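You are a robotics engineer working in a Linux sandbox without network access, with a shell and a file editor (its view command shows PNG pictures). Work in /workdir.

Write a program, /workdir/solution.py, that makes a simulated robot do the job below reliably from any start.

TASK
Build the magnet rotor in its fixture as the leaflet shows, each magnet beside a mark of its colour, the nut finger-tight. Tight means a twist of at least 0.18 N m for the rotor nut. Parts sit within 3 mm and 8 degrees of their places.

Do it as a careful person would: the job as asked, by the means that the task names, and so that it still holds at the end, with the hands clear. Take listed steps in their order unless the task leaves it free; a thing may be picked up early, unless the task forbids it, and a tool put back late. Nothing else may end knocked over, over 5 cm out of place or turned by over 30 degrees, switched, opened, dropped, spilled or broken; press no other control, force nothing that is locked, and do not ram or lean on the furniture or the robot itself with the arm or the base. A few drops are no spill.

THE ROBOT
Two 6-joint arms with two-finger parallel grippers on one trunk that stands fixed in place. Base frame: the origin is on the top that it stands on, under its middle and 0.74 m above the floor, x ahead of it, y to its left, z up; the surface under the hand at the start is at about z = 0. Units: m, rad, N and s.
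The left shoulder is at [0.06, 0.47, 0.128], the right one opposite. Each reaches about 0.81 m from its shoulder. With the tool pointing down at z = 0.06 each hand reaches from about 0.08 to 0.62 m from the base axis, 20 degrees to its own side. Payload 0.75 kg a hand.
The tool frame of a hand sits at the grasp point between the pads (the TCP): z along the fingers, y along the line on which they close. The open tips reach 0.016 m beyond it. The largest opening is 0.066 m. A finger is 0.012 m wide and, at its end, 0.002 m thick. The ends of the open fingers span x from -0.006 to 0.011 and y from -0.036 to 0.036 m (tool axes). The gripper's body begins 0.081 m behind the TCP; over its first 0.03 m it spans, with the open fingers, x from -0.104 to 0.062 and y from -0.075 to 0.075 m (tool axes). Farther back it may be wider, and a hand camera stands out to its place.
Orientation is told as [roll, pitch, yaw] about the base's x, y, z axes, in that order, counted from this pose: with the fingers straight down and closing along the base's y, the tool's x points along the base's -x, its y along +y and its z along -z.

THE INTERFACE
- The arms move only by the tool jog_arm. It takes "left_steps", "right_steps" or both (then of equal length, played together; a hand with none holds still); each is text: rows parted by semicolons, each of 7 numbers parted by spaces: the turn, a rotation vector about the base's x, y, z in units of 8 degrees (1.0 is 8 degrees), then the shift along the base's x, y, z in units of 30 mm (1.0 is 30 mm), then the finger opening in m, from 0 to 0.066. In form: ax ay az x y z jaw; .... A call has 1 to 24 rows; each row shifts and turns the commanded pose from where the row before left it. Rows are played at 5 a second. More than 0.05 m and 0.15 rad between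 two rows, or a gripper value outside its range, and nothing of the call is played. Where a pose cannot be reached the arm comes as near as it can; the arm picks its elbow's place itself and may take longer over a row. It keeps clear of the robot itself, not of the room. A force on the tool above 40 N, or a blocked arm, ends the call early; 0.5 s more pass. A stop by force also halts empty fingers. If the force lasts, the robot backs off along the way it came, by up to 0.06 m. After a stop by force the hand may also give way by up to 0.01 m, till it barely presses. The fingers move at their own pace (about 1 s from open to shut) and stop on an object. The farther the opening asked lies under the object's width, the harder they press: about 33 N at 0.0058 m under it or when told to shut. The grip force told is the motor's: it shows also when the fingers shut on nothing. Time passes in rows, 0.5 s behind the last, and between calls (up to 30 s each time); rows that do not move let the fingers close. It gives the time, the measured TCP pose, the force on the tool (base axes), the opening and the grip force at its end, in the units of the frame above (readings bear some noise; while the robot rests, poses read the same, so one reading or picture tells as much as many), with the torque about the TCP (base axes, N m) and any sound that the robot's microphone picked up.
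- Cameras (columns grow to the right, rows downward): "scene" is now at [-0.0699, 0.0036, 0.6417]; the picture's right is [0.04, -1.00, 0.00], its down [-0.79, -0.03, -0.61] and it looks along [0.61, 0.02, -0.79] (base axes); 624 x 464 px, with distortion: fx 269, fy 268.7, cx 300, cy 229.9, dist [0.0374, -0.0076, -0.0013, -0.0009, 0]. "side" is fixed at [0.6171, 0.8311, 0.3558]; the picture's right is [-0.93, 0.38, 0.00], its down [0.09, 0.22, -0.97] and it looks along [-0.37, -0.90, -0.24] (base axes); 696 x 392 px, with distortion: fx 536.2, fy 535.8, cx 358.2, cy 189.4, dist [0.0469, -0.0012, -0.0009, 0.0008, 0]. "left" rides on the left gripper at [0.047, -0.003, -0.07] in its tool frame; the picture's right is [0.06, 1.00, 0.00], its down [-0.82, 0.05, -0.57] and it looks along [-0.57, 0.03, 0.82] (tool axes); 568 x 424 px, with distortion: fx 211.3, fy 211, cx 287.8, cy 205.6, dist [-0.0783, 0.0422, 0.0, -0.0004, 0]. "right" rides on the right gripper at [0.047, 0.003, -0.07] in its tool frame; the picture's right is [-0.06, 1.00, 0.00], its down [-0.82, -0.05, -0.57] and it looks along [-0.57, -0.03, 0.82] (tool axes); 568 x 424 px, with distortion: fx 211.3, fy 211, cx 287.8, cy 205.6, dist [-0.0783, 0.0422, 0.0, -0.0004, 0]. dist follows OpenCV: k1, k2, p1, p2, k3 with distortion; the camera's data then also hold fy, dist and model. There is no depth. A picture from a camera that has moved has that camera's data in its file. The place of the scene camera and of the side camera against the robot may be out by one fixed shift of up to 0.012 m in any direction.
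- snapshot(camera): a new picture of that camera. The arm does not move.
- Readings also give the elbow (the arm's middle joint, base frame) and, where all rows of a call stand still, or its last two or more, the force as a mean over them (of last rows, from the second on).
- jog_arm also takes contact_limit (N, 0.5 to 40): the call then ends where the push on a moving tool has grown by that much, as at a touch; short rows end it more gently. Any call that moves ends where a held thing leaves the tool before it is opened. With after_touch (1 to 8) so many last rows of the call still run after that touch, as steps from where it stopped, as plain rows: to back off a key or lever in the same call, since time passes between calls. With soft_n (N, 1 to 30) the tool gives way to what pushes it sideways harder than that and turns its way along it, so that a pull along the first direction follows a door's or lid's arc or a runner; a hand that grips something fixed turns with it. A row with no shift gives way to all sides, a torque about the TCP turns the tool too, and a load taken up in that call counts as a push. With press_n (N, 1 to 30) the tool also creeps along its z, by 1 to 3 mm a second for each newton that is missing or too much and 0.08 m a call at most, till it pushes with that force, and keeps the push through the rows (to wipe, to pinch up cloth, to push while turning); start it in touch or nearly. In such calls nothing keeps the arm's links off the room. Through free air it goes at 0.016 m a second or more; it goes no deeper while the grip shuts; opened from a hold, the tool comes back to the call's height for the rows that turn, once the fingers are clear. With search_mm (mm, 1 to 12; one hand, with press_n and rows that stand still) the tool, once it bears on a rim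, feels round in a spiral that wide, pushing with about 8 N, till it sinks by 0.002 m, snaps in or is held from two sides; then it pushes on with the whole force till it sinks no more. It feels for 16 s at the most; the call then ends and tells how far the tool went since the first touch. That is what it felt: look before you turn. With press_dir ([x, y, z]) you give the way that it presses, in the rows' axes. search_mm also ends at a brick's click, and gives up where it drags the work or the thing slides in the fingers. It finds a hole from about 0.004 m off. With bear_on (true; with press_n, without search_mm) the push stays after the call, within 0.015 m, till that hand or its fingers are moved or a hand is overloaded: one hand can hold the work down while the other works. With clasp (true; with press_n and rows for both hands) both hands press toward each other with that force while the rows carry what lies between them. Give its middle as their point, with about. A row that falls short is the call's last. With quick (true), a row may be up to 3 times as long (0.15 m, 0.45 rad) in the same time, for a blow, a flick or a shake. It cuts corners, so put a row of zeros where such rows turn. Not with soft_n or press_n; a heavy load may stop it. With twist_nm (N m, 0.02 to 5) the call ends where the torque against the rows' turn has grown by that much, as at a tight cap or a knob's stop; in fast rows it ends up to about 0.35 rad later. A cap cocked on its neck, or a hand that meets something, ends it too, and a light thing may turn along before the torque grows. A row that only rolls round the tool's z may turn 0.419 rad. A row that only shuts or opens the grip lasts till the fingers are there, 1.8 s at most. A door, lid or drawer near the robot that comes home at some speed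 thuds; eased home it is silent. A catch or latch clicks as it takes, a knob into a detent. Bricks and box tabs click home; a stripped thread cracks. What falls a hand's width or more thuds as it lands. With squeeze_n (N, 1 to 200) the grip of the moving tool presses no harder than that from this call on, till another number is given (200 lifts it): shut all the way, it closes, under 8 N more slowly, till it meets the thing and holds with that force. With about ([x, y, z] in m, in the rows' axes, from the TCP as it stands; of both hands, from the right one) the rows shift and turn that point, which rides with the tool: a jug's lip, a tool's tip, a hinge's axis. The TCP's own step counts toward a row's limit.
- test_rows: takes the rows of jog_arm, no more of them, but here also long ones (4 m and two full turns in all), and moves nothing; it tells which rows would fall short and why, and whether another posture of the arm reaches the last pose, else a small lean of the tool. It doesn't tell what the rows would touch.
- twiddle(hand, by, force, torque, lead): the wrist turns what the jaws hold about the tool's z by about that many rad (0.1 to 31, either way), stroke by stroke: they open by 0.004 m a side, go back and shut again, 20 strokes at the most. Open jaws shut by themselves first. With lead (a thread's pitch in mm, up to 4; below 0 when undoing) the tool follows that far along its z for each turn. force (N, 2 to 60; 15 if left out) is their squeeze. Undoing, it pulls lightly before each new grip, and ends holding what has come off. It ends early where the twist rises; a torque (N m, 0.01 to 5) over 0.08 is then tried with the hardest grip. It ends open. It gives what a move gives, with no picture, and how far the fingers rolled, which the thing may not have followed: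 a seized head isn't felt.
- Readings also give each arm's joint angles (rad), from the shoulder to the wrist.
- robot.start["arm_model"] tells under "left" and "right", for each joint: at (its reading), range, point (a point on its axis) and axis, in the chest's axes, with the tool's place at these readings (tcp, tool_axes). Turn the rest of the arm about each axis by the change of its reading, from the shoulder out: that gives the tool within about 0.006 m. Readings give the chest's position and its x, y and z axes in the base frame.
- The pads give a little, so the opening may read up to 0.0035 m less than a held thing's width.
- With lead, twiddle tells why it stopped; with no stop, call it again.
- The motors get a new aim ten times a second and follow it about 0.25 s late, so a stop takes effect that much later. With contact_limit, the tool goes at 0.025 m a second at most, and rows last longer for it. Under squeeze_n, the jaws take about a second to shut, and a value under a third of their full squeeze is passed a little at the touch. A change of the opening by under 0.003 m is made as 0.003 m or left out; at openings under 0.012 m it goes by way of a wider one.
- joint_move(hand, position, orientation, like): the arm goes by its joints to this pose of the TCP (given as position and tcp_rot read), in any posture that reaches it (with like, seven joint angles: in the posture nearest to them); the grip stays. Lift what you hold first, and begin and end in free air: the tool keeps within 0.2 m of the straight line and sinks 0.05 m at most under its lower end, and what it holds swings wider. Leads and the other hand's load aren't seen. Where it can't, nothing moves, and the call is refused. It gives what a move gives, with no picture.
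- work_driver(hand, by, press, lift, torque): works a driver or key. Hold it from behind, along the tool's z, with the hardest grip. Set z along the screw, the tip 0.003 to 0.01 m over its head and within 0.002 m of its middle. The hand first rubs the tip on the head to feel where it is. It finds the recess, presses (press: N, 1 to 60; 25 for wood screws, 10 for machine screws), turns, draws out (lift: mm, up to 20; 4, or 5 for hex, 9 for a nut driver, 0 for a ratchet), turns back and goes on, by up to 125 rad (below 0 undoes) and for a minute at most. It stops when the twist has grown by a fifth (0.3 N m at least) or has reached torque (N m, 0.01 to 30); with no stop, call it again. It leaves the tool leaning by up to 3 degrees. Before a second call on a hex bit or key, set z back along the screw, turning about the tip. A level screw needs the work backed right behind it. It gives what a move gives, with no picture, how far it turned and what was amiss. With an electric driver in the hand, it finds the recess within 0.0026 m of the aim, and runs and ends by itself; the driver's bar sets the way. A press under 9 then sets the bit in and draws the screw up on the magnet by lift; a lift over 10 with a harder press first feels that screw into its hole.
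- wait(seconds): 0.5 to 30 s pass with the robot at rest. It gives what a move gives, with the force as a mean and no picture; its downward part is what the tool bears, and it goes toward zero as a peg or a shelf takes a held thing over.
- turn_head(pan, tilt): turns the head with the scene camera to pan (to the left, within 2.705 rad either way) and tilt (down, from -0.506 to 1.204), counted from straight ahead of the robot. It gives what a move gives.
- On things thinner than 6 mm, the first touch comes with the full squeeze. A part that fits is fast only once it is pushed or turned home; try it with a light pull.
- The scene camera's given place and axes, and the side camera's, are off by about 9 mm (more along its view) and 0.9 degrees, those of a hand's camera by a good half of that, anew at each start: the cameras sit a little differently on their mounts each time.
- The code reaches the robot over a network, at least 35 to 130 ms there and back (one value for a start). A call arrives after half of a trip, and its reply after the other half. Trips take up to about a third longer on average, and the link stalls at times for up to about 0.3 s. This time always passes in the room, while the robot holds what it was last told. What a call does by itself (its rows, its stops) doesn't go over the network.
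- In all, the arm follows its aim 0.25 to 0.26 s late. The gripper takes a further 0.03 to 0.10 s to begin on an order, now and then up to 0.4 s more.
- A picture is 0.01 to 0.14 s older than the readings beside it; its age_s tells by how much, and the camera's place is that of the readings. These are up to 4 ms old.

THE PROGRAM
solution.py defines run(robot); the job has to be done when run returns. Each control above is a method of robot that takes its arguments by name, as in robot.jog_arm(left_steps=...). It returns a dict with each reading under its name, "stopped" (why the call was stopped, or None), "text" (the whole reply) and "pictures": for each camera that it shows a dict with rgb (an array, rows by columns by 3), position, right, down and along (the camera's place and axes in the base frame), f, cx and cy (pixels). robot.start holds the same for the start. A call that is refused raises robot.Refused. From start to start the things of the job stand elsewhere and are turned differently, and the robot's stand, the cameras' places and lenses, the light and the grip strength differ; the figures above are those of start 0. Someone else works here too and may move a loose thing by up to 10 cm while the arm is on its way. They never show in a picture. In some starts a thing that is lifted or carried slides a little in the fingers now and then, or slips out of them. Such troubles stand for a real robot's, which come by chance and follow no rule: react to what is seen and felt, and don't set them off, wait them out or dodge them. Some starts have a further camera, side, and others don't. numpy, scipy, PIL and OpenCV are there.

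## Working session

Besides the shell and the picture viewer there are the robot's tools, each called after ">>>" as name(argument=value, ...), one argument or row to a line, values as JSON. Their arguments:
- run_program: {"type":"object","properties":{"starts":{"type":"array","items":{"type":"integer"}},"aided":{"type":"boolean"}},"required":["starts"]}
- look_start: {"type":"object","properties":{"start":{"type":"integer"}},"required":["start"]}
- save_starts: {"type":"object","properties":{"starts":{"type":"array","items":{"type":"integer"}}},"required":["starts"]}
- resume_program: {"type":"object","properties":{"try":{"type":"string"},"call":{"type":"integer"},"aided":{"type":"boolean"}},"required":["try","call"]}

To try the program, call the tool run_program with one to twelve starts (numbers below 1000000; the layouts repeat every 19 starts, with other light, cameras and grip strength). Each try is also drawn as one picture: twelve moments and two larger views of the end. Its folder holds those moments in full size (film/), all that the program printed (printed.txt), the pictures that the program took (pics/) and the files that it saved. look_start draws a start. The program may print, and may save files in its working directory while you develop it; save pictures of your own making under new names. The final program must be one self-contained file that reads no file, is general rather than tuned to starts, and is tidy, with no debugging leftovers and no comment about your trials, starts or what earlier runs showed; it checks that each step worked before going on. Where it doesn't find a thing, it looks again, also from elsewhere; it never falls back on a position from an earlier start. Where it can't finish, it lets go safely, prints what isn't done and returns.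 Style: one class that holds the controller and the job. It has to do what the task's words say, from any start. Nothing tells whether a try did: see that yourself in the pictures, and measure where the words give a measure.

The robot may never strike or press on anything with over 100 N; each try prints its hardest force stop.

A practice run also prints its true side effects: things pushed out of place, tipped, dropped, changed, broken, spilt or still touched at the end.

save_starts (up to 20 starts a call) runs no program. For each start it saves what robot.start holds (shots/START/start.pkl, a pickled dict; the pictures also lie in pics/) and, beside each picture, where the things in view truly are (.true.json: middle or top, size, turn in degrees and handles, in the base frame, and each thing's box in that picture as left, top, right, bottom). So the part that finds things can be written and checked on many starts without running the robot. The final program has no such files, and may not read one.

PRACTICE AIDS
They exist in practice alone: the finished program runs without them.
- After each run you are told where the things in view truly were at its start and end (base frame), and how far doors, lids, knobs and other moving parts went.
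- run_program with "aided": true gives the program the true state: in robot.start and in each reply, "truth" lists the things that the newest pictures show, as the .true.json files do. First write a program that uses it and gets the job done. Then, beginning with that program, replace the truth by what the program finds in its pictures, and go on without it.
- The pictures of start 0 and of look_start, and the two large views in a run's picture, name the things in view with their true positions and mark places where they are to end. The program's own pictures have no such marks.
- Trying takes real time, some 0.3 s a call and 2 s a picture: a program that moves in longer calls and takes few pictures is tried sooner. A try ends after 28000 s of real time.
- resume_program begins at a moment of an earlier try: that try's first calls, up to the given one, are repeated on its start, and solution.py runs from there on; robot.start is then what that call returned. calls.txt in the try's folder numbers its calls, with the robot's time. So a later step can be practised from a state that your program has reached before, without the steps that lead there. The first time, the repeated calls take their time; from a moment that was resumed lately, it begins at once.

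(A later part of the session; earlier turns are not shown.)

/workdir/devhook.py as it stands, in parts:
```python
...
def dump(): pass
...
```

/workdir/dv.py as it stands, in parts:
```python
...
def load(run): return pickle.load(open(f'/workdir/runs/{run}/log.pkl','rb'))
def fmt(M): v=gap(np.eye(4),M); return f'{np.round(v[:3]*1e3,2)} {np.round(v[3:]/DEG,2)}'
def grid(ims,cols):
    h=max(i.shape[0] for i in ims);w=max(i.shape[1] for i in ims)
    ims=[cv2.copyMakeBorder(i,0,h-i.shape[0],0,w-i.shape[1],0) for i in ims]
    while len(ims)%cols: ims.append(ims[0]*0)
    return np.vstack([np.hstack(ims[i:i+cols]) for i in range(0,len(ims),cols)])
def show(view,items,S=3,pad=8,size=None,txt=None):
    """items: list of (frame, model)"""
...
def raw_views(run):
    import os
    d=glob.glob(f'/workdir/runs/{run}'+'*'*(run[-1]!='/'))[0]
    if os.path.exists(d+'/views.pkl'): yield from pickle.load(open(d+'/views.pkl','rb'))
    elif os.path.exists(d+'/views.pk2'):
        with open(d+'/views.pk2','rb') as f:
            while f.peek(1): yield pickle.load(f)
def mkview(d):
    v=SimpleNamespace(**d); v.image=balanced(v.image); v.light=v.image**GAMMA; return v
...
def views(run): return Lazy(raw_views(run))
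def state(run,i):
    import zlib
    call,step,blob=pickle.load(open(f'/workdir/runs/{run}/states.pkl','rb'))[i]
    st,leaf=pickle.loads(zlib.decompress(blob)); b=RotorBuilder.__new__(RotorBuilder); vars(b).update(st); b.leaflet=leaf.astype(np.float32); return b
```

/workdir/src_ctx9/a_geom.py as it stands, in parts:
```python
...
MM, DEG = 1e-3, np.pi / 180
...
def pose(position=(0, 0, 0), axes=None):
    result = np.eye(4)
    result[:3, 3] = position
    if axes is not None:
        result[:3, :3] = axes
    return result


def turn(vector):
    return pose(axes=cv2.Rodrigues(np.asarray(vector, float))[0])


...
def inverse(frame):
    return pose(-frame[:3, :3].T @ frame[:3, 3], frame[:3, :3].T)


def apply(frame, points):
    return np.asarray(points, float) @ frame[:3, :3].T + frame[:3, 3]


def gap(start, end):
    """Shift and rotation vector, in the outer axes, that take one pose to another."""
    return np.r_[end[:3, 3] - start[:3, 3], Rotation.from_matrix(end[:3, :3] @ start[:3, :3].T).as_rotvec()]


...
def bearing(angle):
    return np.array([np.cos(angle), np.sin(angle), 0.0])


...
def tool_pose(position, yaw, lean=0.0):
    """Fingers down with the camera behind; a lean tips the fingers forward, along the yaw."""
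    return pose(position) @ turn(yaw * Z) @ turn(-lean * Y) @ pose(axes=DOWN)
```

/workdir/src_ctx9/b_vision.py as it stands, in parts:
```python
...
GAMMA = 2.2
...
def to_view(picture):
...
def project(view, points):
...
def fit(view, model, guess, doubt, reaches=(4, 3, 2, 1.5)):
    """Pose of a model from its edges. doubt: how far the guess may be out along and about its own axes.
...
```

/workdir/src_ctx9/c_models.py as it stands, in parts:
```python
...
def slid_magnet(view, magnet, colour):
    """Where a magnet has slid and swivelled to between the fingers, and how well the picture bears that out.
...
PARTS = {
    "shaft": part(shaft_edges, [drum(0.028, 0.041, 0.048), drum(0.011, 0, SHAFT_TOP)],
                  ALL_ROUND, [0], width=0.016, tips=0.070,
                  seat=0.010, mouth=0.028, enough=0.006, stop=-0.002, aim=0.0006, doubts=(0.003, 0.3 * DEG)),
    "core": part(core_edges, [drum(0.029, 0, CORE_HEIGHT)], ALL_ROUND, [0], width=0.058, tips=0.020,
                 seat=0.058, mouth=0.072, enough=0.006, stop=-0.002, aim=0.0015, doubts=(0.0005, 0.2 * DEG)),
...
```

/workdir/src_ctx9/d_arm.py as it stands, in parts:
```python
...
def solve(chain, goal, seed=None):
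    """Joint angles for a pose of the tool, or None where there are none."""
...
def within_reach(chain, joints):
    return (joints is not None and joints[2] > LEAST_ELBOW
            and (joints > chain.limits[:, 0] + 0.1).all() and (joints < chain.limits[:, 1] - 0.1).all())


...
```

View /workdir/v/a.png

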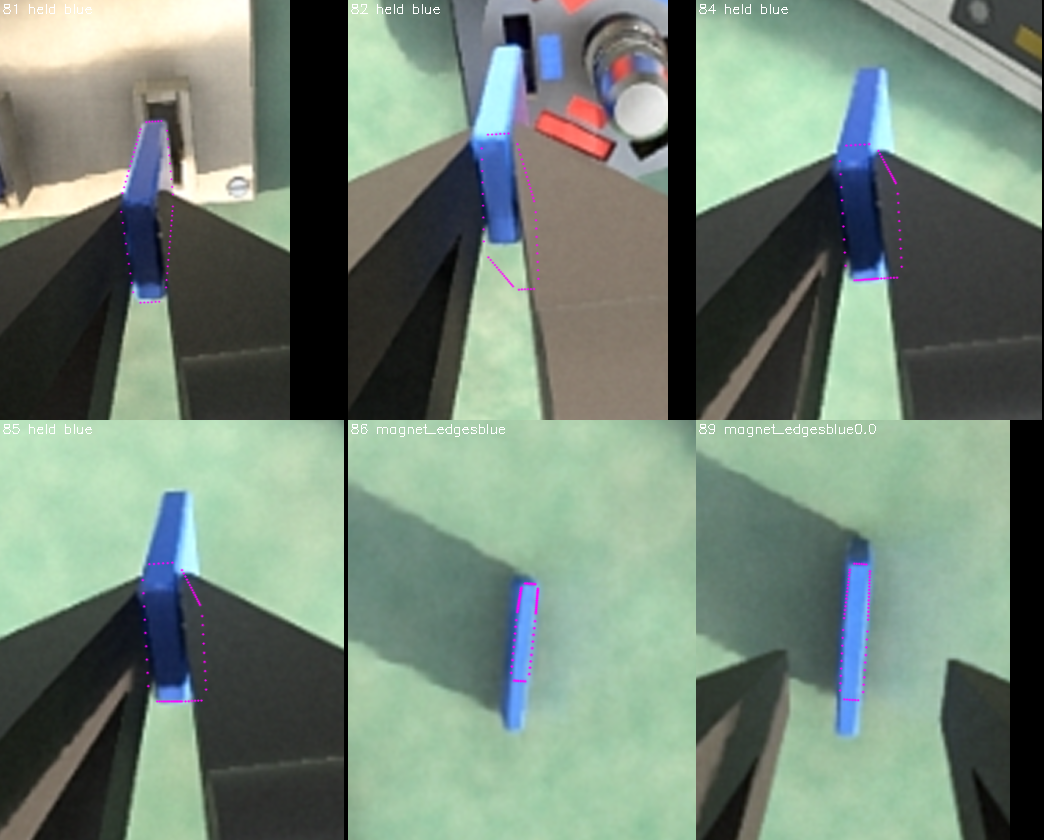

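```bash
cd /workdir && cat > t53.py <<'E'
from dv import *
V=views('046_start91'); ims=[]
held=inverse(V[81][2][1])@V[81][2][0]
for i in (81,82,84):
    t,v,fr=V[i]; before=fr[1]@held
    model=PARTS['blue'].edges
    R=[]
    for shift,drop,tilt in product(np.arange(-6,7,3)*MM,np.arange(-3,16,1.5)*MM,np.arange(-20,21,5)*DEG):
        g=before@pose([shift,0,.035-drop])@turn(tilt*Y)@pose(-.035*Z)
        s,q=fit(v,model,g,[0.002, 0.0004, 0.002, 0.01, 0.05, 0.01],(3,2,1.5))
        R.append((q,s))
    R.sort(key=lambda r:-r[0])
    for q,s in R[:6]: print(i,round(q,2),fmt(inverse(before@pose(.035*Z))@s@pose(.035*Z)))
    ims.append(show(v,[(R[0][1],model)],6,25,420,f'{i} {t}'))
    eye = apply(inverse(before), v.pose[:3, 3]); print(eye)
    pts=np.array([(0,y,0) for y in (0,)])
    s,q=slid_magnet(v,before,'blue'); print('old',q,fmt(inverse(before@pose(.035*Z))@s@pose(.035*Z)))
cv2.imwrite('v/a.png',grid(ims,3))
E
python t53.py; cat t43.py t44.py
```

```text
81 0.86 [ 2.99 -0.85 -4.48] [0.38 3.28 0.11]
81 0.83 [ 1.68 -0.54 -2.66] [0.3  1.69 0.09]
81 0.83 [ 2.73 -0.79 -4.09] [0.36 2.97 0.09]
81 0.83 [ 3.59 -0.96 -5.38] [0.41 3.96 0.13]
81 0.82 [ 1.65 -0.48 -2.42] [0.25 1.86 0.07]
81 0.82 [ 2.17 -0.62 -3.2 ] [0.32 2.54 0.1 ]
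[-0.04051927  0.01060199  0.11439761]
old 0.8600347836812338 [0. 0. 0.] [0. 0. 0.]
82 0.9 [-1.45  0.4   1.93] [-0.53 -1.15 -0.05]
82 0.9 [-1.03  0.31  1.49] [-0.44 -0.38 -0.05]
82 0.9 [-0.98  0.27  1.21] [-0.45 -0.66 -0.03]
82 0.9 [-0.61  0.17  0.75] [-0.34  0.01 -0.02]
82 0.9 [-0.51  0.12  0.58] [-0.32 -0.12  0.  ]
82 0.9 [-0.39  0.09  0.44] [-0.29  0.14 -0.  ]
[-0.04051927  0.01060199  0.11439761]
old 0.602026875813802 [ 5.  0. -2.] [ -0. -45.  -0.]
84 1.0 [-2.06  0.51  2.48] [-0.37 -2.56 -0.03]
84 1.0 [-1.84  0.47  2.14] [-0.35 -2.32 -0.02]
84 1.0 [-1.57  0.36  1.78] [-0.23 -1.95 -0.01]
84 1.0 [-1.47  0.32  1.51] [-0.21 -1.98  0.01]
84 1.0 [-1.13  0.21  1.12] [-0.12 -1.54  0.03]
84 1.0 [-1.04  0.17  0.83] [-0.1  -1.55  0.05]
[-0.04056384  0.01062213  0.11436949]
old 0.8805408477783203 [-0.  0. -0.] [0. 0. 0.]
from dv import *
import os
out=[]
for d in sorted(glob.glob('runs/03[5-9]_*')+glob.glob('runs/04*_*')):
    n=os.path.basename(d)
    for i,(tag,v,fr) in enumerate(raw_views(n+'/')):
        if tag in('held shaft','held core','held ring','held nut'):
            v=dict(v); v['image']=np.round(v['image'].astype(np.float32)).astype(np.uint8); out.append((n,i,tag[5:],v,fr))
pickle.dump(out,open('held.pkl','wb')); print(len(out))
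for name in('shaft','core'):
    R=[]
    for n,i,t,v,fr in out:
        if t==name and '043_start60' not in n:
            v=mkview(v); s,q=fit(v,PARTS[name].edges,fr[0],[.004]*3+[.05]*3); h=inverse(fr[1])@s
            g=apply(h,PARTS[name].tips*Z+.005*Z)
            R.append((q,g[0]*1e3,g[1]*1e3,g[2]*1e3,h[0,2]/DEG,h[1,2]/DEG))
    R=np.array(R); print(name,len(R)); print(np.percentile(R,[0,3,25,50,75,97,100],axis=0).round(2))
from dv import *
import sys,time
D=pickle.load(open('held.pkl','rb')); rng=np.random.default_rng(0)
mode=sys.argv[1]
for name in sys.argv[2:]:
    R=[]; items=[d for d in D if d[2]==name]
    if mode=='slip': items=[d for d in items if 'start60' not in d[0] and (d[0],d[1])!=('039_start42',18) and not (name=='ring' and d[0]<'037')][::2]
    if mode=='60': items=[d for d in items if 'start60' in d[0]]
    for n,i,t,v,fr in items:
        v=mkview(v); h=inverse(fr[1])@fr[0]; h0=h
        if mode=='60': h0=inverse(grip_pose(PARTS[name],0,0))
        if mode=='slip':
            dr=rng.uniform(0,{'shaft':.028,'core':.014}.get(name,.003)); ti=rng.normal()*8*DEG*(rng.random()<.6)
            h0=pose([rng.normal()*.002,0,.01-dr])@turn(ti*Y)@pose(-.01*Z)@h
        t0=time.time(); s,q=slid_part(v,fr[1],h0,name); h1=inverse(fr[1])@s
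        e=(h1[:3,3]-h[:3,3])*1e3; a=np.degrees(np.arcsin(np.clip(norm(np.cross(h1[:3,2],h[:3,2])),0,1)))
        R.append((q,norm(e[:2]),abs(e[2]),a,time.time()-t0))
        if mode=='60': print(i,round(q,2),fmt(h1))
        elif norm(e[:2])>1 or abs(e[2])>2.5 or q<.5: print(name,n,i,round(q,2),e.round(1),round(a,1),(round(dr*1e3),round(ti/DEG)) if mode=='slip' else '')
    print(name,len(R)); print(np.percentile(np.array(R),[0,10,50,90,100],axis=0).round(2))
```

View /workdir/v/a.png

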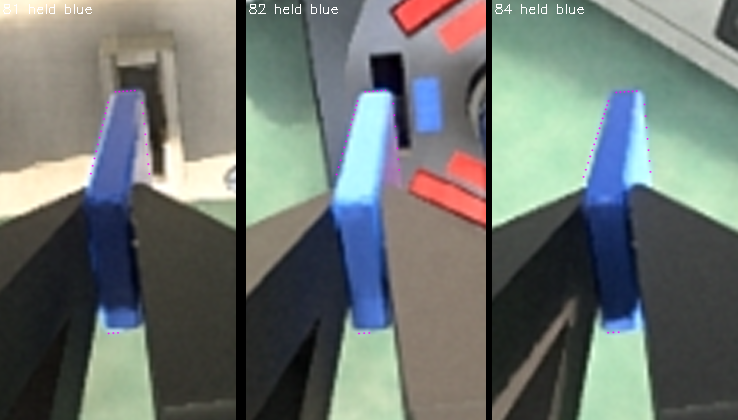

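```bash
cd /workdir && cat > t54.py <<'E'
from dv import *
import os
out=[]
for d in sorted(glob.glob('runs/03[7-9]_*')+glob.glob('runs/04*_*')):
    n=os.path.basename(d); last=None
    for i,(tag,v,fr) in enumerate(raw_views(n+'/')):
        if tag.startswith('magnet_edges'): last=None
        if tag in('held red','held blue'):
            v=mkview(v); h=inverse(fr[1])@fr[0]; c=project(v,apply(fr[1],np.array([[0,0,.012]])))[0].astype(int); x0,y0=c[0]-50,c[1]-75
            w=SimpleNamespace(pose=v.pose,focus=v.focus,lens=v.lens,middle=v.middle-[x0,y0],image=np.round(v.image[y0:y0+170,x0:x0+100]).astype(np.uint8),hidden=v.hidden[y0:y0+170,x0:x0+100].copy())
            out.append((n,i,tag[5:],w,fr[1],h,last)); last=h if last is None else last
pickle.dump(out,open('heldmag.pkl','wb')); print(len(out))
E
time python t54.py
cat > t55.py <<'E'
from dv import *
D=pickle.load(open('heldmag.pkl','rb'))
def mk(w): w=SimpleNamespace(**vars(w)); w.image=w.image.astype(np.float32); w.light=w.image**GAMMA; return w
P=pose(.035*Z); ims=[]
for n,i,c,w,tool,h,first in D:
    if first is None: continue
    v=mk(w); before=tool@first
    s,q=slid_magnet(v,before,c); e=gap(np.eye(4),inverse(before@P)@s@P)
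    doubt=[0.001, 0.0004, 0.002, 0.01, 0.05, 0.01]
    if q>.5 and (abs(e[0])>.0015 or abs(e[2])>.003 or abs(e[4])>4*DEG):
        q0=fit(v,PARTS[c].edges,before,np.array(doubt)*.2,(2,1.5))[1]; s1,q1=fit(v,PARTS[c].edges,s,doubt,(2,1.5))
        print(n,i,c,round(q,2),(e[[0,2]]*1e3).round(1),round(e[4]/DEG),'outline',round(q0,2),round(q1,2))
        v.hidden=None; ims.append(show(v,[(before,PARTS[c].edges),(s1,PARTS[c].edges)],3,None,None,f'{n[:3]}{n[9:]} {i}')[60:420,75:225])
cv2.imwrite('v/a.png',grid(ims[:40],10))
E
time python t55.py
```

```text
1628
037_start38 68 red 0.86 [0.5 0. ] -10 outline 0.67 0.5
039_start38 68 red 0.64 [0.5 4.5] 5 outline 0.83 0.92
039_start39 58 red 0.92 [0.5 0.5] -8 outline 0.5 0.78
046_start91 35 red 0.81 [-1.5 -1. ] -4 outline 0.9 1.0
046_start91 37 red 0.89 [-1. -0.] -5 outline 0.76 0.74
046_start91 39 red 0.92 [-1.  0.] -4 outline 0.83 1.0
046_start91 41 red 0.94 [-0.5  0.5] -8 outline 0.83 0.48
046_start91 43 red 0.87 [-2.  -0.5] -1 outline 0.34 1.0
046_start91 54 red 0.71 [-0.  -0.5] -4 outline 0.64 0.67
046_start91 82 blue 0.6 [ 5. -2.] -45 outline 0.9 0.0
046_start95 78 red 0.67 [ 2.  -3.5] 7 outline 0.71 0.76
046_start95 79 red 0.65 [ 1.  -0.5] 5 outline 0.67 1.0
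real	0m17.553s
user	0m12.961s
sys	0m3.890s

real	0m25.493s
user	0m21.263s
sys	0m4.179s
```

View /workdir/v/a.png

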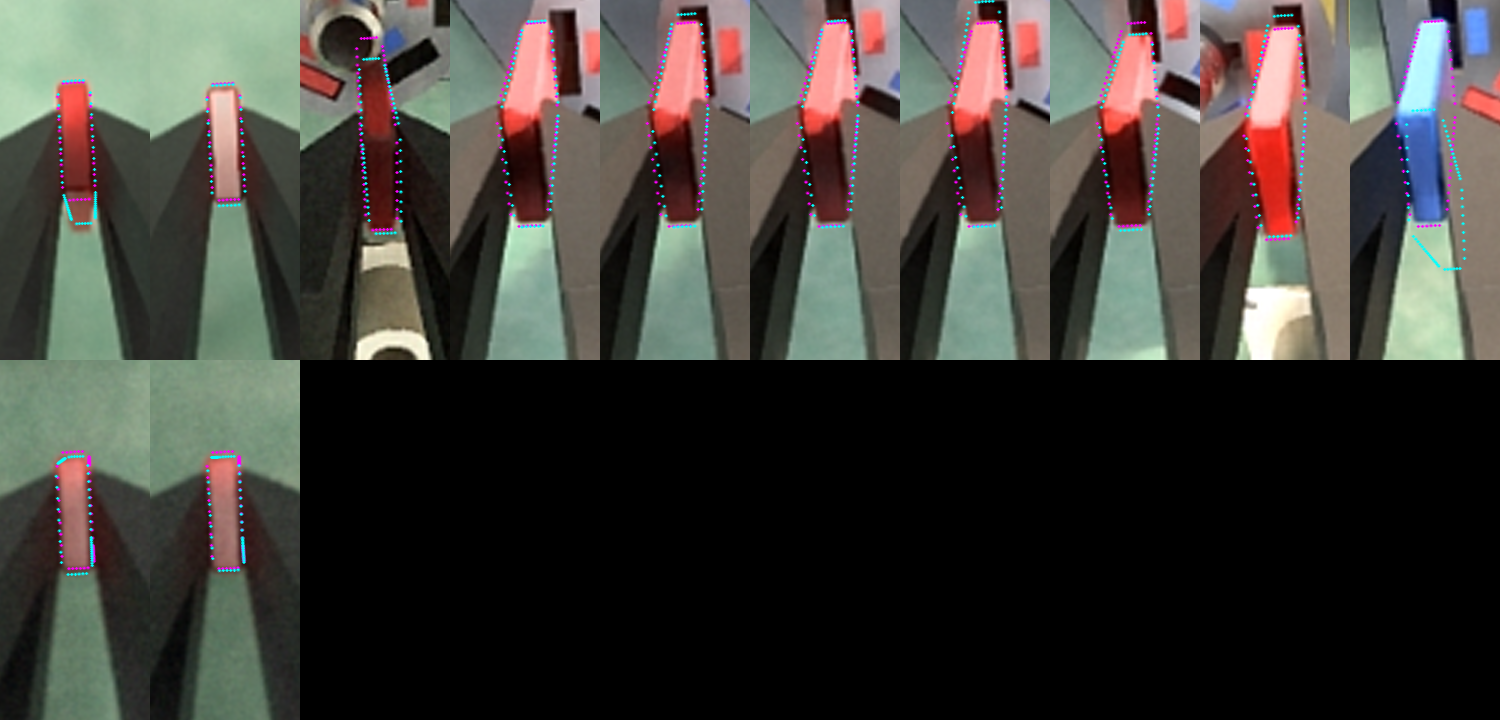

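```bash
cd /workdir && cat src/c_search.py src/a_geom.py && cat > t56.py <<'E'
from dv import *
ims=[]
def crop(v,p,r,S):
    c=project(v,np.array([p]))[0].astype(int); im=np.pad(v.image,((r,r),(r,r),(0,0)))[c[1]:c[1]+2*r,c[0]:c[0]+2*r]
    return cv2.resize(im[...,::-1].clip(0,255).astype(np.uint8),None,fx=S,fy=S,interpolation=cv2.INTER_CUBIC)
V=views('046_start98'); ims.append(crop(V[27][1],[.361,.113,.03],70,3))
V=views('044_start68'); ims.append(crop(V[21][1],[.162,-.064,.03],70,3)); ims.append(crop(V[24][1],[.162,-.064,.03],70,3))
import json
from PIL import Image
def pic(f):
    d=json.load(open(f+'.json')); d['rgb']=np.array(Image.open(f+'.png').convert('RGB')); return d
for run,p in (('046_start96',[.142,-.135,.01]),('046_start98',[.361,.113,.03]),('044_start68',[.162,-.064,.03])):
    f=sorted(glob.glob(f'runs/{run}/pics/*_scene.json'))[-1][:-5]; ims.append(crop(to_view(pic(f)),p,42,5))
cv2.imwrite('v/a.png',grid(ims,3))
E
python t56.py
```

```text
# ---------------------------------------------------------------- coarse search over the whole table

CELL = 0.002
CELLS = np.stack(np.meshgrid(np.arange(-0.2, 0.76, CELL), np.arange(-0.56, 0.56, CELL), [0.0], indexing="ij"), -1)[:, :, 0]


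def plan(view, height):
    """The picture laid out on a level plane, as maps from 0 to 1 of what each cell looks like."""
    pixels = project(view, CELLS + height * Z)
    seen = in_sight(view, pixels) & (apply(inverse(view.pose), CELLS + height * Z)[..., 2] > 0.05)
    red, green, blue = np.moveaxis(np.log(sample(view.image, pixels) + 12), -1, 0)
    table = seen & (green - red > 0.12) & (green > blue - 0.05)
    if table.sum() < 500:
        table = seen | ~seen
    warm, light = red - green - np.median((red - green)[table]), green - np.median(green[table])
    yellow = (red + green) / 2 - blue - np.median(((red + green) / 2 - blue)[table])
    maps = dict(thing=(warm - 0.05) / 0.13, light=light / 2 + 0.5, yellow=(yellow - 0.05) / 0.25,
                glare=(red - 5.35) / 0.15, red=(red - green - 0.25) / 0.25, blue=(blue - green - 0.15) / 0.2)
    return SimpleNamespace(**{name: (np.clip(cells, 0, 1) * seen).astype(np.float32) for name, cells in maps.items()})


def band(cells, inner, outer):
    """For each cell, the mean of a map between two distances from it."""
    steps = np.arange(-int(outer / CELL), int(outer / CELL) + 1) * CELL
    distance = np.hypot(steps[:, None], steps)
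    kernel = ((distance >= inner) & (distance <= outer)).astype(np.float32)
    return cv2.filter2D(cells, -1, kernel / kernel.sum())


def patch(cells, half_x, half_y, x=0.0, y=0.0):
    """For each cell, the mean of a map over an oblong at some offset from it."""
    means = cv2.blur(cells, (2 * round(half_y / CELL) + 1, 2 * round(half_x / CELL) + 1))
    return np.roll(means, (-round(x / CELL), -round(y / CELL)), (0, 1))


def likeness(view, name):
    """For each cell, how much the picture looks as if the named thing stood there."""
    if name == "fixture":
        top = plan(view, PLATE_TOP)
        ends = np.minimum(*(patch(top.thing * (1 - top.light), 0.025, 0.008, 0, side * 0.048) for side in (1, -1)))
        label = patch(top.yellow * top.thing, 0.003, 0.024, -0.038) - patch(top.yellow, 0.003, 0.024, -0.026)
        return np.minimum(2 * ends, 1) * (label + 0.3) * (1.1 - band(top.thing, 0.08, 0.09))
    if name == "tray":
        top = plan(view, 0.036)
        return np.minimum(patch(top.red, 0.01, 0.05, -0.026), patch(top.blue, 0.01, 0.05, 0.026)) * 4
    if name in COLOURS:
        return band(getattr(plan(view, 0.025), name), 0, 0.006)
    if name == "stand":
        foot, top = plan(view, 0.005), plan(view, STAND_TOP)
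        hole = band(top.light, 0.011, 0.016) - band(top.light, 0, 0.005)
        return (patch(foot.thing * np.minimum(2.2 * foot.light, 1), 0.028, 0.028) - band(foot.thing, 0.05, 0.06)
                - band(foot.yellow, 0, 0.028) + 2 * np.minimum(hole, 0.3))
    if name == "nut":
        top = plan(view, NUT_HEIGHT)
        hole = band(top.light, 0.008, 0.011) - band(top.light, 0, 0.004)
        return (band(top.thing, 0.007, 0.012) - 1.5 * band(top.thing, 0.017, 0.023) - band(top.yellow, 0, 0.012)
                + 2 * np.minimum(hole, 0.3) - 0.2)
    top = plan(view, {"shaft": COLLAR_TOP, "core": CORE_HEIGHT, "ring": RING_HEIGHT}[name])
    body, brass = np.maximum(top.thing, top.blue), top.thing * np.maximum(top.yellow, top.glare)
    disc = band(body, 0.012, 0.027) - band(body, 0.032, 0.038)
    if name == "core":
        slots = band(top.light, 0.025, 0.028) + band(top.light, 0.011, 0.016) - 2 * band(top.light, 0.019, 0.023)
        hole = band(top.light, 0.011, 0.016) - band(top.light, 0, 0.005)
        return disc - band(brass, 0.018, 0.024) + np.minimum(2 * slots, 0.2) + np.minimum(2 * hole, 0.2) - 0.2
    disc = (disc + band(brass, 0.013, 0.026) - band(brass, 0.031, 0.036)) / 2
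    if name == "ring":
        return disc * (0.7 + 0.3 * np.minimum(6 * (band(top.light, 0.012, 0.018) - band(top.light, 0, 0.005)), 1))
    thread = plan(view, 0.105)
    return disc * (0.7 + 0.3 * band(thread.thing * (1 - np.maximum(thread.yellow, thread.glare)), 0, 0.005))


def leaflet_distance(view):
    """For each cell, how far it lies outside the stretch of table that the standing leaflet covers."""
    top = plan(view, 0.0)
    paper = (cv2.blur(top.thing * (top.light > 0.42) * (CELLS[..., 0] > 0.2), (5, 5)) > 0.5).astype(np.uint8)
    paper = cv2.morphologyEx(paper, cv2.MORPH_OPEN, np.ones((7, 7), np.uint8))
    outlines = cv2.findContours(paper, cv2.RETR_EXTERNAL, cv2.CHAIN_APPROX_SIMPLE)[0]
    large = [outline for outline in outlines if cv2.contourArea(outline) * CELL ** 2 > 0.012]
    paper = cv2.drawContours(np.zeros_like(paper), large, -1, 1, cv2.FILLED)
    paper = cv2.morphologyEx(paper, cv2.MORPH_OPEN, cv2.getStructuringElement(cv2.MORPH_ELLIPSE, (35, 35)))
    outside, inside = (np.minimum(cv2.distanceTransform(cells, cv2.DIST_L2, 5), 500) for cells in (1 - paper, paper))
    return (outside - inside) * CELL - 0.008


def cell_of(points):
    index = np.clip(np.round((points - CELLS[0, 0])[..., :2] / CELL), 0, np.array(CELLS.shape[:2]) - 1)
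    return tuple(np.moveaxis(index.astype(int), -1, 0))


def peaks(scores, count, least):
    """The best places on a map of scores, each with its score."""
    scores, places = scores.copy(), []
    while len(places) < count and scores.max() > least:
        places.append((CELLS[np.unravel_index(scores.argmax(), scores.shape)], scores.max()))
        scores[norm(CELLS - places[-1][0]) < 0.03] = 0
    return places
"""Builds the magnet rotor: shaft, core, red magnets, blue magnets, balance ring, nut."""
from functools import partial
from itertools import combinations, product
from types import SimpleNamespace

import cv2
import numpy as np
from scipy.ndimage import maximum_filter1d
from scipy.spatial.transform import Rotation

MM, DEG = 1e-3, np.pi / 180
X, Y, Z = np.eye(3)
DOWN = np.diag([-1.0, 1.0, -1.0])


# ---------------------------------------------------------------- poses (4 x 4 matrices)

def pose(position=(0, 0, 0), axes=None):
    result = np.eye(4)
    result[:3, 3] = position
    if axes is not None:
        result[:3, :3] = axes
    return result


def turn(vector):
    return pose(axes=cv2.Rodrigues(np.asarray(vector, float))[0])


def twist(six):
    return pose(six[:3]) @ turn(six[3:])


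def inverse(frame):
    return pose(-frame[:3, :3].T @ frame[:3, 3], frame[:3, :3].T)


def apply(frame, points):
    return np.asarray(points, float) @ frame[:3, :3].T + frame[:3, 3]


def gap(start, end):
    """Shift and rotation vector, in the outer axes, that take one pose to another."""
    return np.r_[end[:3, 3] - start[:3, 3], Rotation.from_matrix(end[:3, :3] @ start[:3, :3].T).as_rotvec()]


def norm(vector):
    return np.linalg.norm(vector, axis=-1)


def wrap(angle, period=2 * np.pi):
    return (angle + period / 2) % period - period / 2


def heading(vector):
    return np.arctan2(vector[1], vector[0])


def bearing(angle):
    return np.array([np.cos(angle), np.sin(angle), 0.0])


def swing(start, end):
    """The least rotation that takes one direction to another."""
    axis = np.cross(start, end)
    return turn(axis / (norm(axis) + 1e-12) * np.arctan2(norm(axis), np.dot(start, end)))


def upright(frame):
    return pose(frame[:3, 3], swing(frame[:3, 2], Z)[:3, :3] @ frame[:3, :3])


def at_height(frame, height):
    return pose((height - frame[2, 3]) * Z) @ frame


def tool_pose(position, yaw, lean=0.0):
    """Fingers down with the camera behind; a lean tips the fingers forward, along the yaw."""
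    return pose(position) @ turn(yaw * Z) @ turn(-lean * Y) @ pose(axes=DOWN)
```

View /workdir/v/a.png

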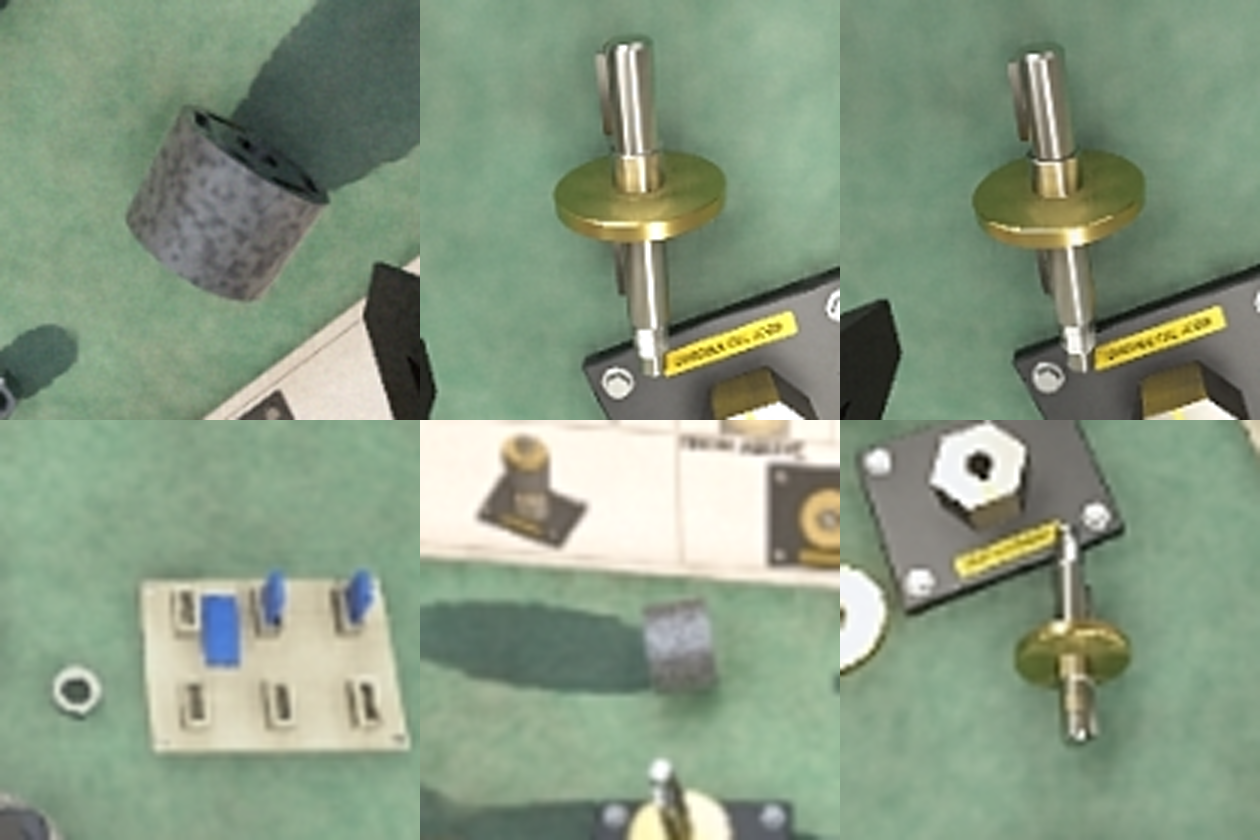

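```bash
cd /workdir && cat > t57.py <<'E'
from dv import *
b=state('046_start96',12); arm=b.arms[0]
print(arm.chain.limits.round(2)); print(arm.chain.points.round(3)); print(arm.chain.tool[:3,3]); print('joints at stop',arm.joints.round(2),b.tool(arm)[:3,3])
b2=state('046_start91',16); print(b2.arms[0].joints.round(2),b2.tool(b2.arms[0])[:3,3])
b2=state('046_start98',11); print(b2.arms[1].joints.round(2),b2.tool(b2.arms[1])[:3,3])
S=arm.chain.points[1]
for lean,z in ((45,.015),(-45,.04),(-62,.085)):
    print('lean',lean)
    for r in (.15,.2,.25,.3,.35,.4,.45,.5,.55,.6):
        row=[]
        for rel in range(-180,180,30):
            az=60*DEG; p=S*[1,1,0]+r*bearing(az)+z*Z
            js=[solve(arm.chain,tool_pose(p+h*Z,az+rel*DEG,lean*DEG)) for h in (0,.1)]
            ok=all(within_reach(arm.chain,j) for j in js)
            row.append(f'{js[0][3]:4.1f}/{min(j[4] for j in js):3.1f}' if ok else '    .   ')
        print(r,' '.join(row))
E
python t57.py
```

```text
[[-3.05  3.05]
 [-1.82  1.22]
 [ 0.03  3.11]
 [-3.05  3.05]
 [-1.83  2.2 ]
 [-3.05  3.05]]
[[ 0.06  -0.47   0.08 ]
 [ 0.06  -0.47   0.128]
 [ 0.121 -0.397  0.419]
 [ 0.248 -0.244  0.437]
 [ 0.311 -0.167  0.446]
 [ 0.31  -0.168  0.342]]
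[ 0.3092 -0.1695  0.2467]
joints at stop [-0.09  0.21  1.26  0.03  1.41 -0.16] [ 0.53260493 -0.50511291  0.24515483]
[-0.02 -0.11  1.72 -0.05  1.58 -0.31] [ 0.37733808 -0.47946564  0.22089115]
[-0.25  0.31  1.07  0.03  1.77  0.22] [0.48306319 0.58016349 0.25194618]
lean 45
0.15     .        .    -0.4/1.3 -0.6/1.1 -0.8/1.0     .        .        .     0.8/1.0  0.6/1.1  0.4/1.3     .   
0.2     .    -0.2/1.4 -0.4/1.3 -0.7/1.1 -1.0/1.0 -1.5/0.7     .     1.5/0.7  1.0/1.0  0.7/1.1  0.4/1.3     .   
0.25     .    -0.2/1.5 -0.5/1.4 -0.7/1.2 -1.1/0.9 -1.7/0.7 -0.0/-0.4  1.7/0.7  1.1/0.9  0.7/1.2  0.5/1.4  0.2/1.5
0.3     .    -0.3/1.6 -0.5/1.4 -0.8/1.2 -1.1/0.9 -1.7/0.6 -0.0/-0.4  1.7/0.6  1.1/0.9  0.8/1.2  0.5/1.4  0.3/1.6
0.35     .    -0.3/1.7 -0.5/1.5 -0.8/1.2 -1.1/0.9 -1.7/0.6  0.0/-0.3  1.7/0.6  1.1/0.9  0.8/1.2  0.5/1.5  0.3/1.7
0.4     .    -0.3/1.8 -0.5/1.6 -0.8/1.3 -1.1/0.9 -1.6/0.5  0.0/-0.3  1.7/0.5  1.1/0.9  0.8/1.3  0.5/1.6  0.3/1.8
0.45     .        .    -0.5/1.7 -0.8/1.3 -1.1/0.9 -1.5/0.5  0.0/-0.2  1.5/0.5  1.1/0.9  0.8/1.3  0.5/1.7     .   
0.5     .        .        .    -0.8/1.4 -1.0/1.0 -1.4/0.5  0.0/-0.1  1.4/0.5  1.0/1.0  0.8/1.4     .        .   
0.55     .        .        .    -0.8/1.5 -0.9/1.0 -1.2/0.5 -0.0/0.0  1.2/0.5  0.9/1.0  0.8/1.5     .        .   
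0.6     .        .        .        .    -0.9/1.1 -1.0/0.5 -0.0/0.1  1.0/0.5  0.9/1.1     .        .        .   
lean -45
0.15     .        .     0.8/1.1  0.6/1.2  0.4/1.4  0.2/1.4 -0.0/1.5 -0.2/1.4 -0.4/1.4 -0.6/1.2 -0.8/1.1     .   
0.2     .     1.2/0.8  0.9/1.0  0.7/1.2  0.4/1.4  0.2/1.5 -0.0/1.5 -0.2/1.5 -0.4/1.4 -0.7/1.2 -0.9/1.0 -1.2/0.8
0.25     .     1.4/0.7  1.0/1.0  0.7/1.2  0.5/1.4  0.2/1.6 -0.0/1.6 -0.2/1.6 -0.5/1.4 -0.7/1.2 -1.0/1.0 -1.4/0.7
0.3     .     1.5/0.6  1.1/0.9  0.7/1.2  0.5/1.5  0.3/1.7 -0.0/1.7 -0.3/1.7 -0.5/1.5 -0.7/1.2 -1.1/0.9 -1.5/0.6
0.35     .     1.5/0.5  1.1/0.9  0.8/1.3  0.5/1.6  0.3/1.8 -0.0/1.8 -0.3/1.8 -0.5/1.6 -0.8/1.3 -1.1/0.9 -1.5/0.5
0.4     .     1.5/0.5  1.0/0.9  0.8/1.3  0.5/1.6     .        .        .    -0.5/1.6 -0.8/1.3 -1.0/0.9 -1.5/0.5
0.45     .     1.4/0.5  1.0/1.0  0.8/1.4  0.6/1.8     .        .        .    -0.6/1.8 -0.8/1.4 -1.0/1.0 -1.4/0.5
0.5     .     1.3/0.5  1.0/1.0  0.8/1.4     .        .        .        .        .    -0.8/1.4 -1.0/1.0 -1.3/0.5
0.55     .     1.1/0.5  0.9/1.0  0.8/1.6     .        .        .        .        .    -0.8/1.6 -0.9/1.0 -1.1/0.5
0.6     .     0.9/0.6  0.9/1.1     .        .        .        .        .        .        .    -0.9/1.1 -0.9/0.6
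lean -62
0.15     .     0.9/1.5  0.8/1.5  0.6/1.6  0.4/1.7     .        .        .    -0.4/1.7 -0.6/1.6 -0.8/1.5 -0.9/1.5
0.2     .     1.3/1.2  1.0/1.4  0.7/1.5  0.5/1.7     .        .        .    -0.5/1.7 -0.7/1.5 -1.0/1.4 -1.3/1.2
0.25     .     1.5/1.0  1.1/1.3  0.8/1.5  0.6/1.8     .        .        .    -0.6/1.8 -0.8/1.5 -1.1/1.3 -1.5/1.0
0.3     .     1.7/0.9  1.2/1.2  0.9/1.5  0.6/1.8     .        .        .    -0.6/1.8 -0.9/1.5 -1.2/1.2 -1.7/0.9
0.35     .     1.8/0.8  1.2/1.2  0.9/1.5  0.6/1.9     .        .        .    -0.6/1.9 -0.9/1.5 -1.2/1.2 -1.8/0.8
0.4     .     1.8/0.7  1.3/1.2  0.9/1.6     .        .        .        .        .    -0.9/1.6 -1.3/1.2 -1.8/0.7
0.45     .     1.8/0.7  1.3/1.2  1.0/1.6     .        .        .        .        .    -1.0/1.6 -1.3/1.2 -1.8/0.7
0.5     .     1.8/0.7  1.3/1.2  1.0/1.7     .        .        .        .        .    -1.0/1.7 -1.3/1.2 -1.8/0.7
0.55     .     1.7/0.6  1.2/1.2  1.0/1.7     .        .        .        .        .    -1.0/1.7 -1.2/1.2 -1.7/0.6
0.6     .     1.6/0.6  1.2/1.2     .        .        .        .        .        .        .    -1.2/1.2 -1.6/0.6
```

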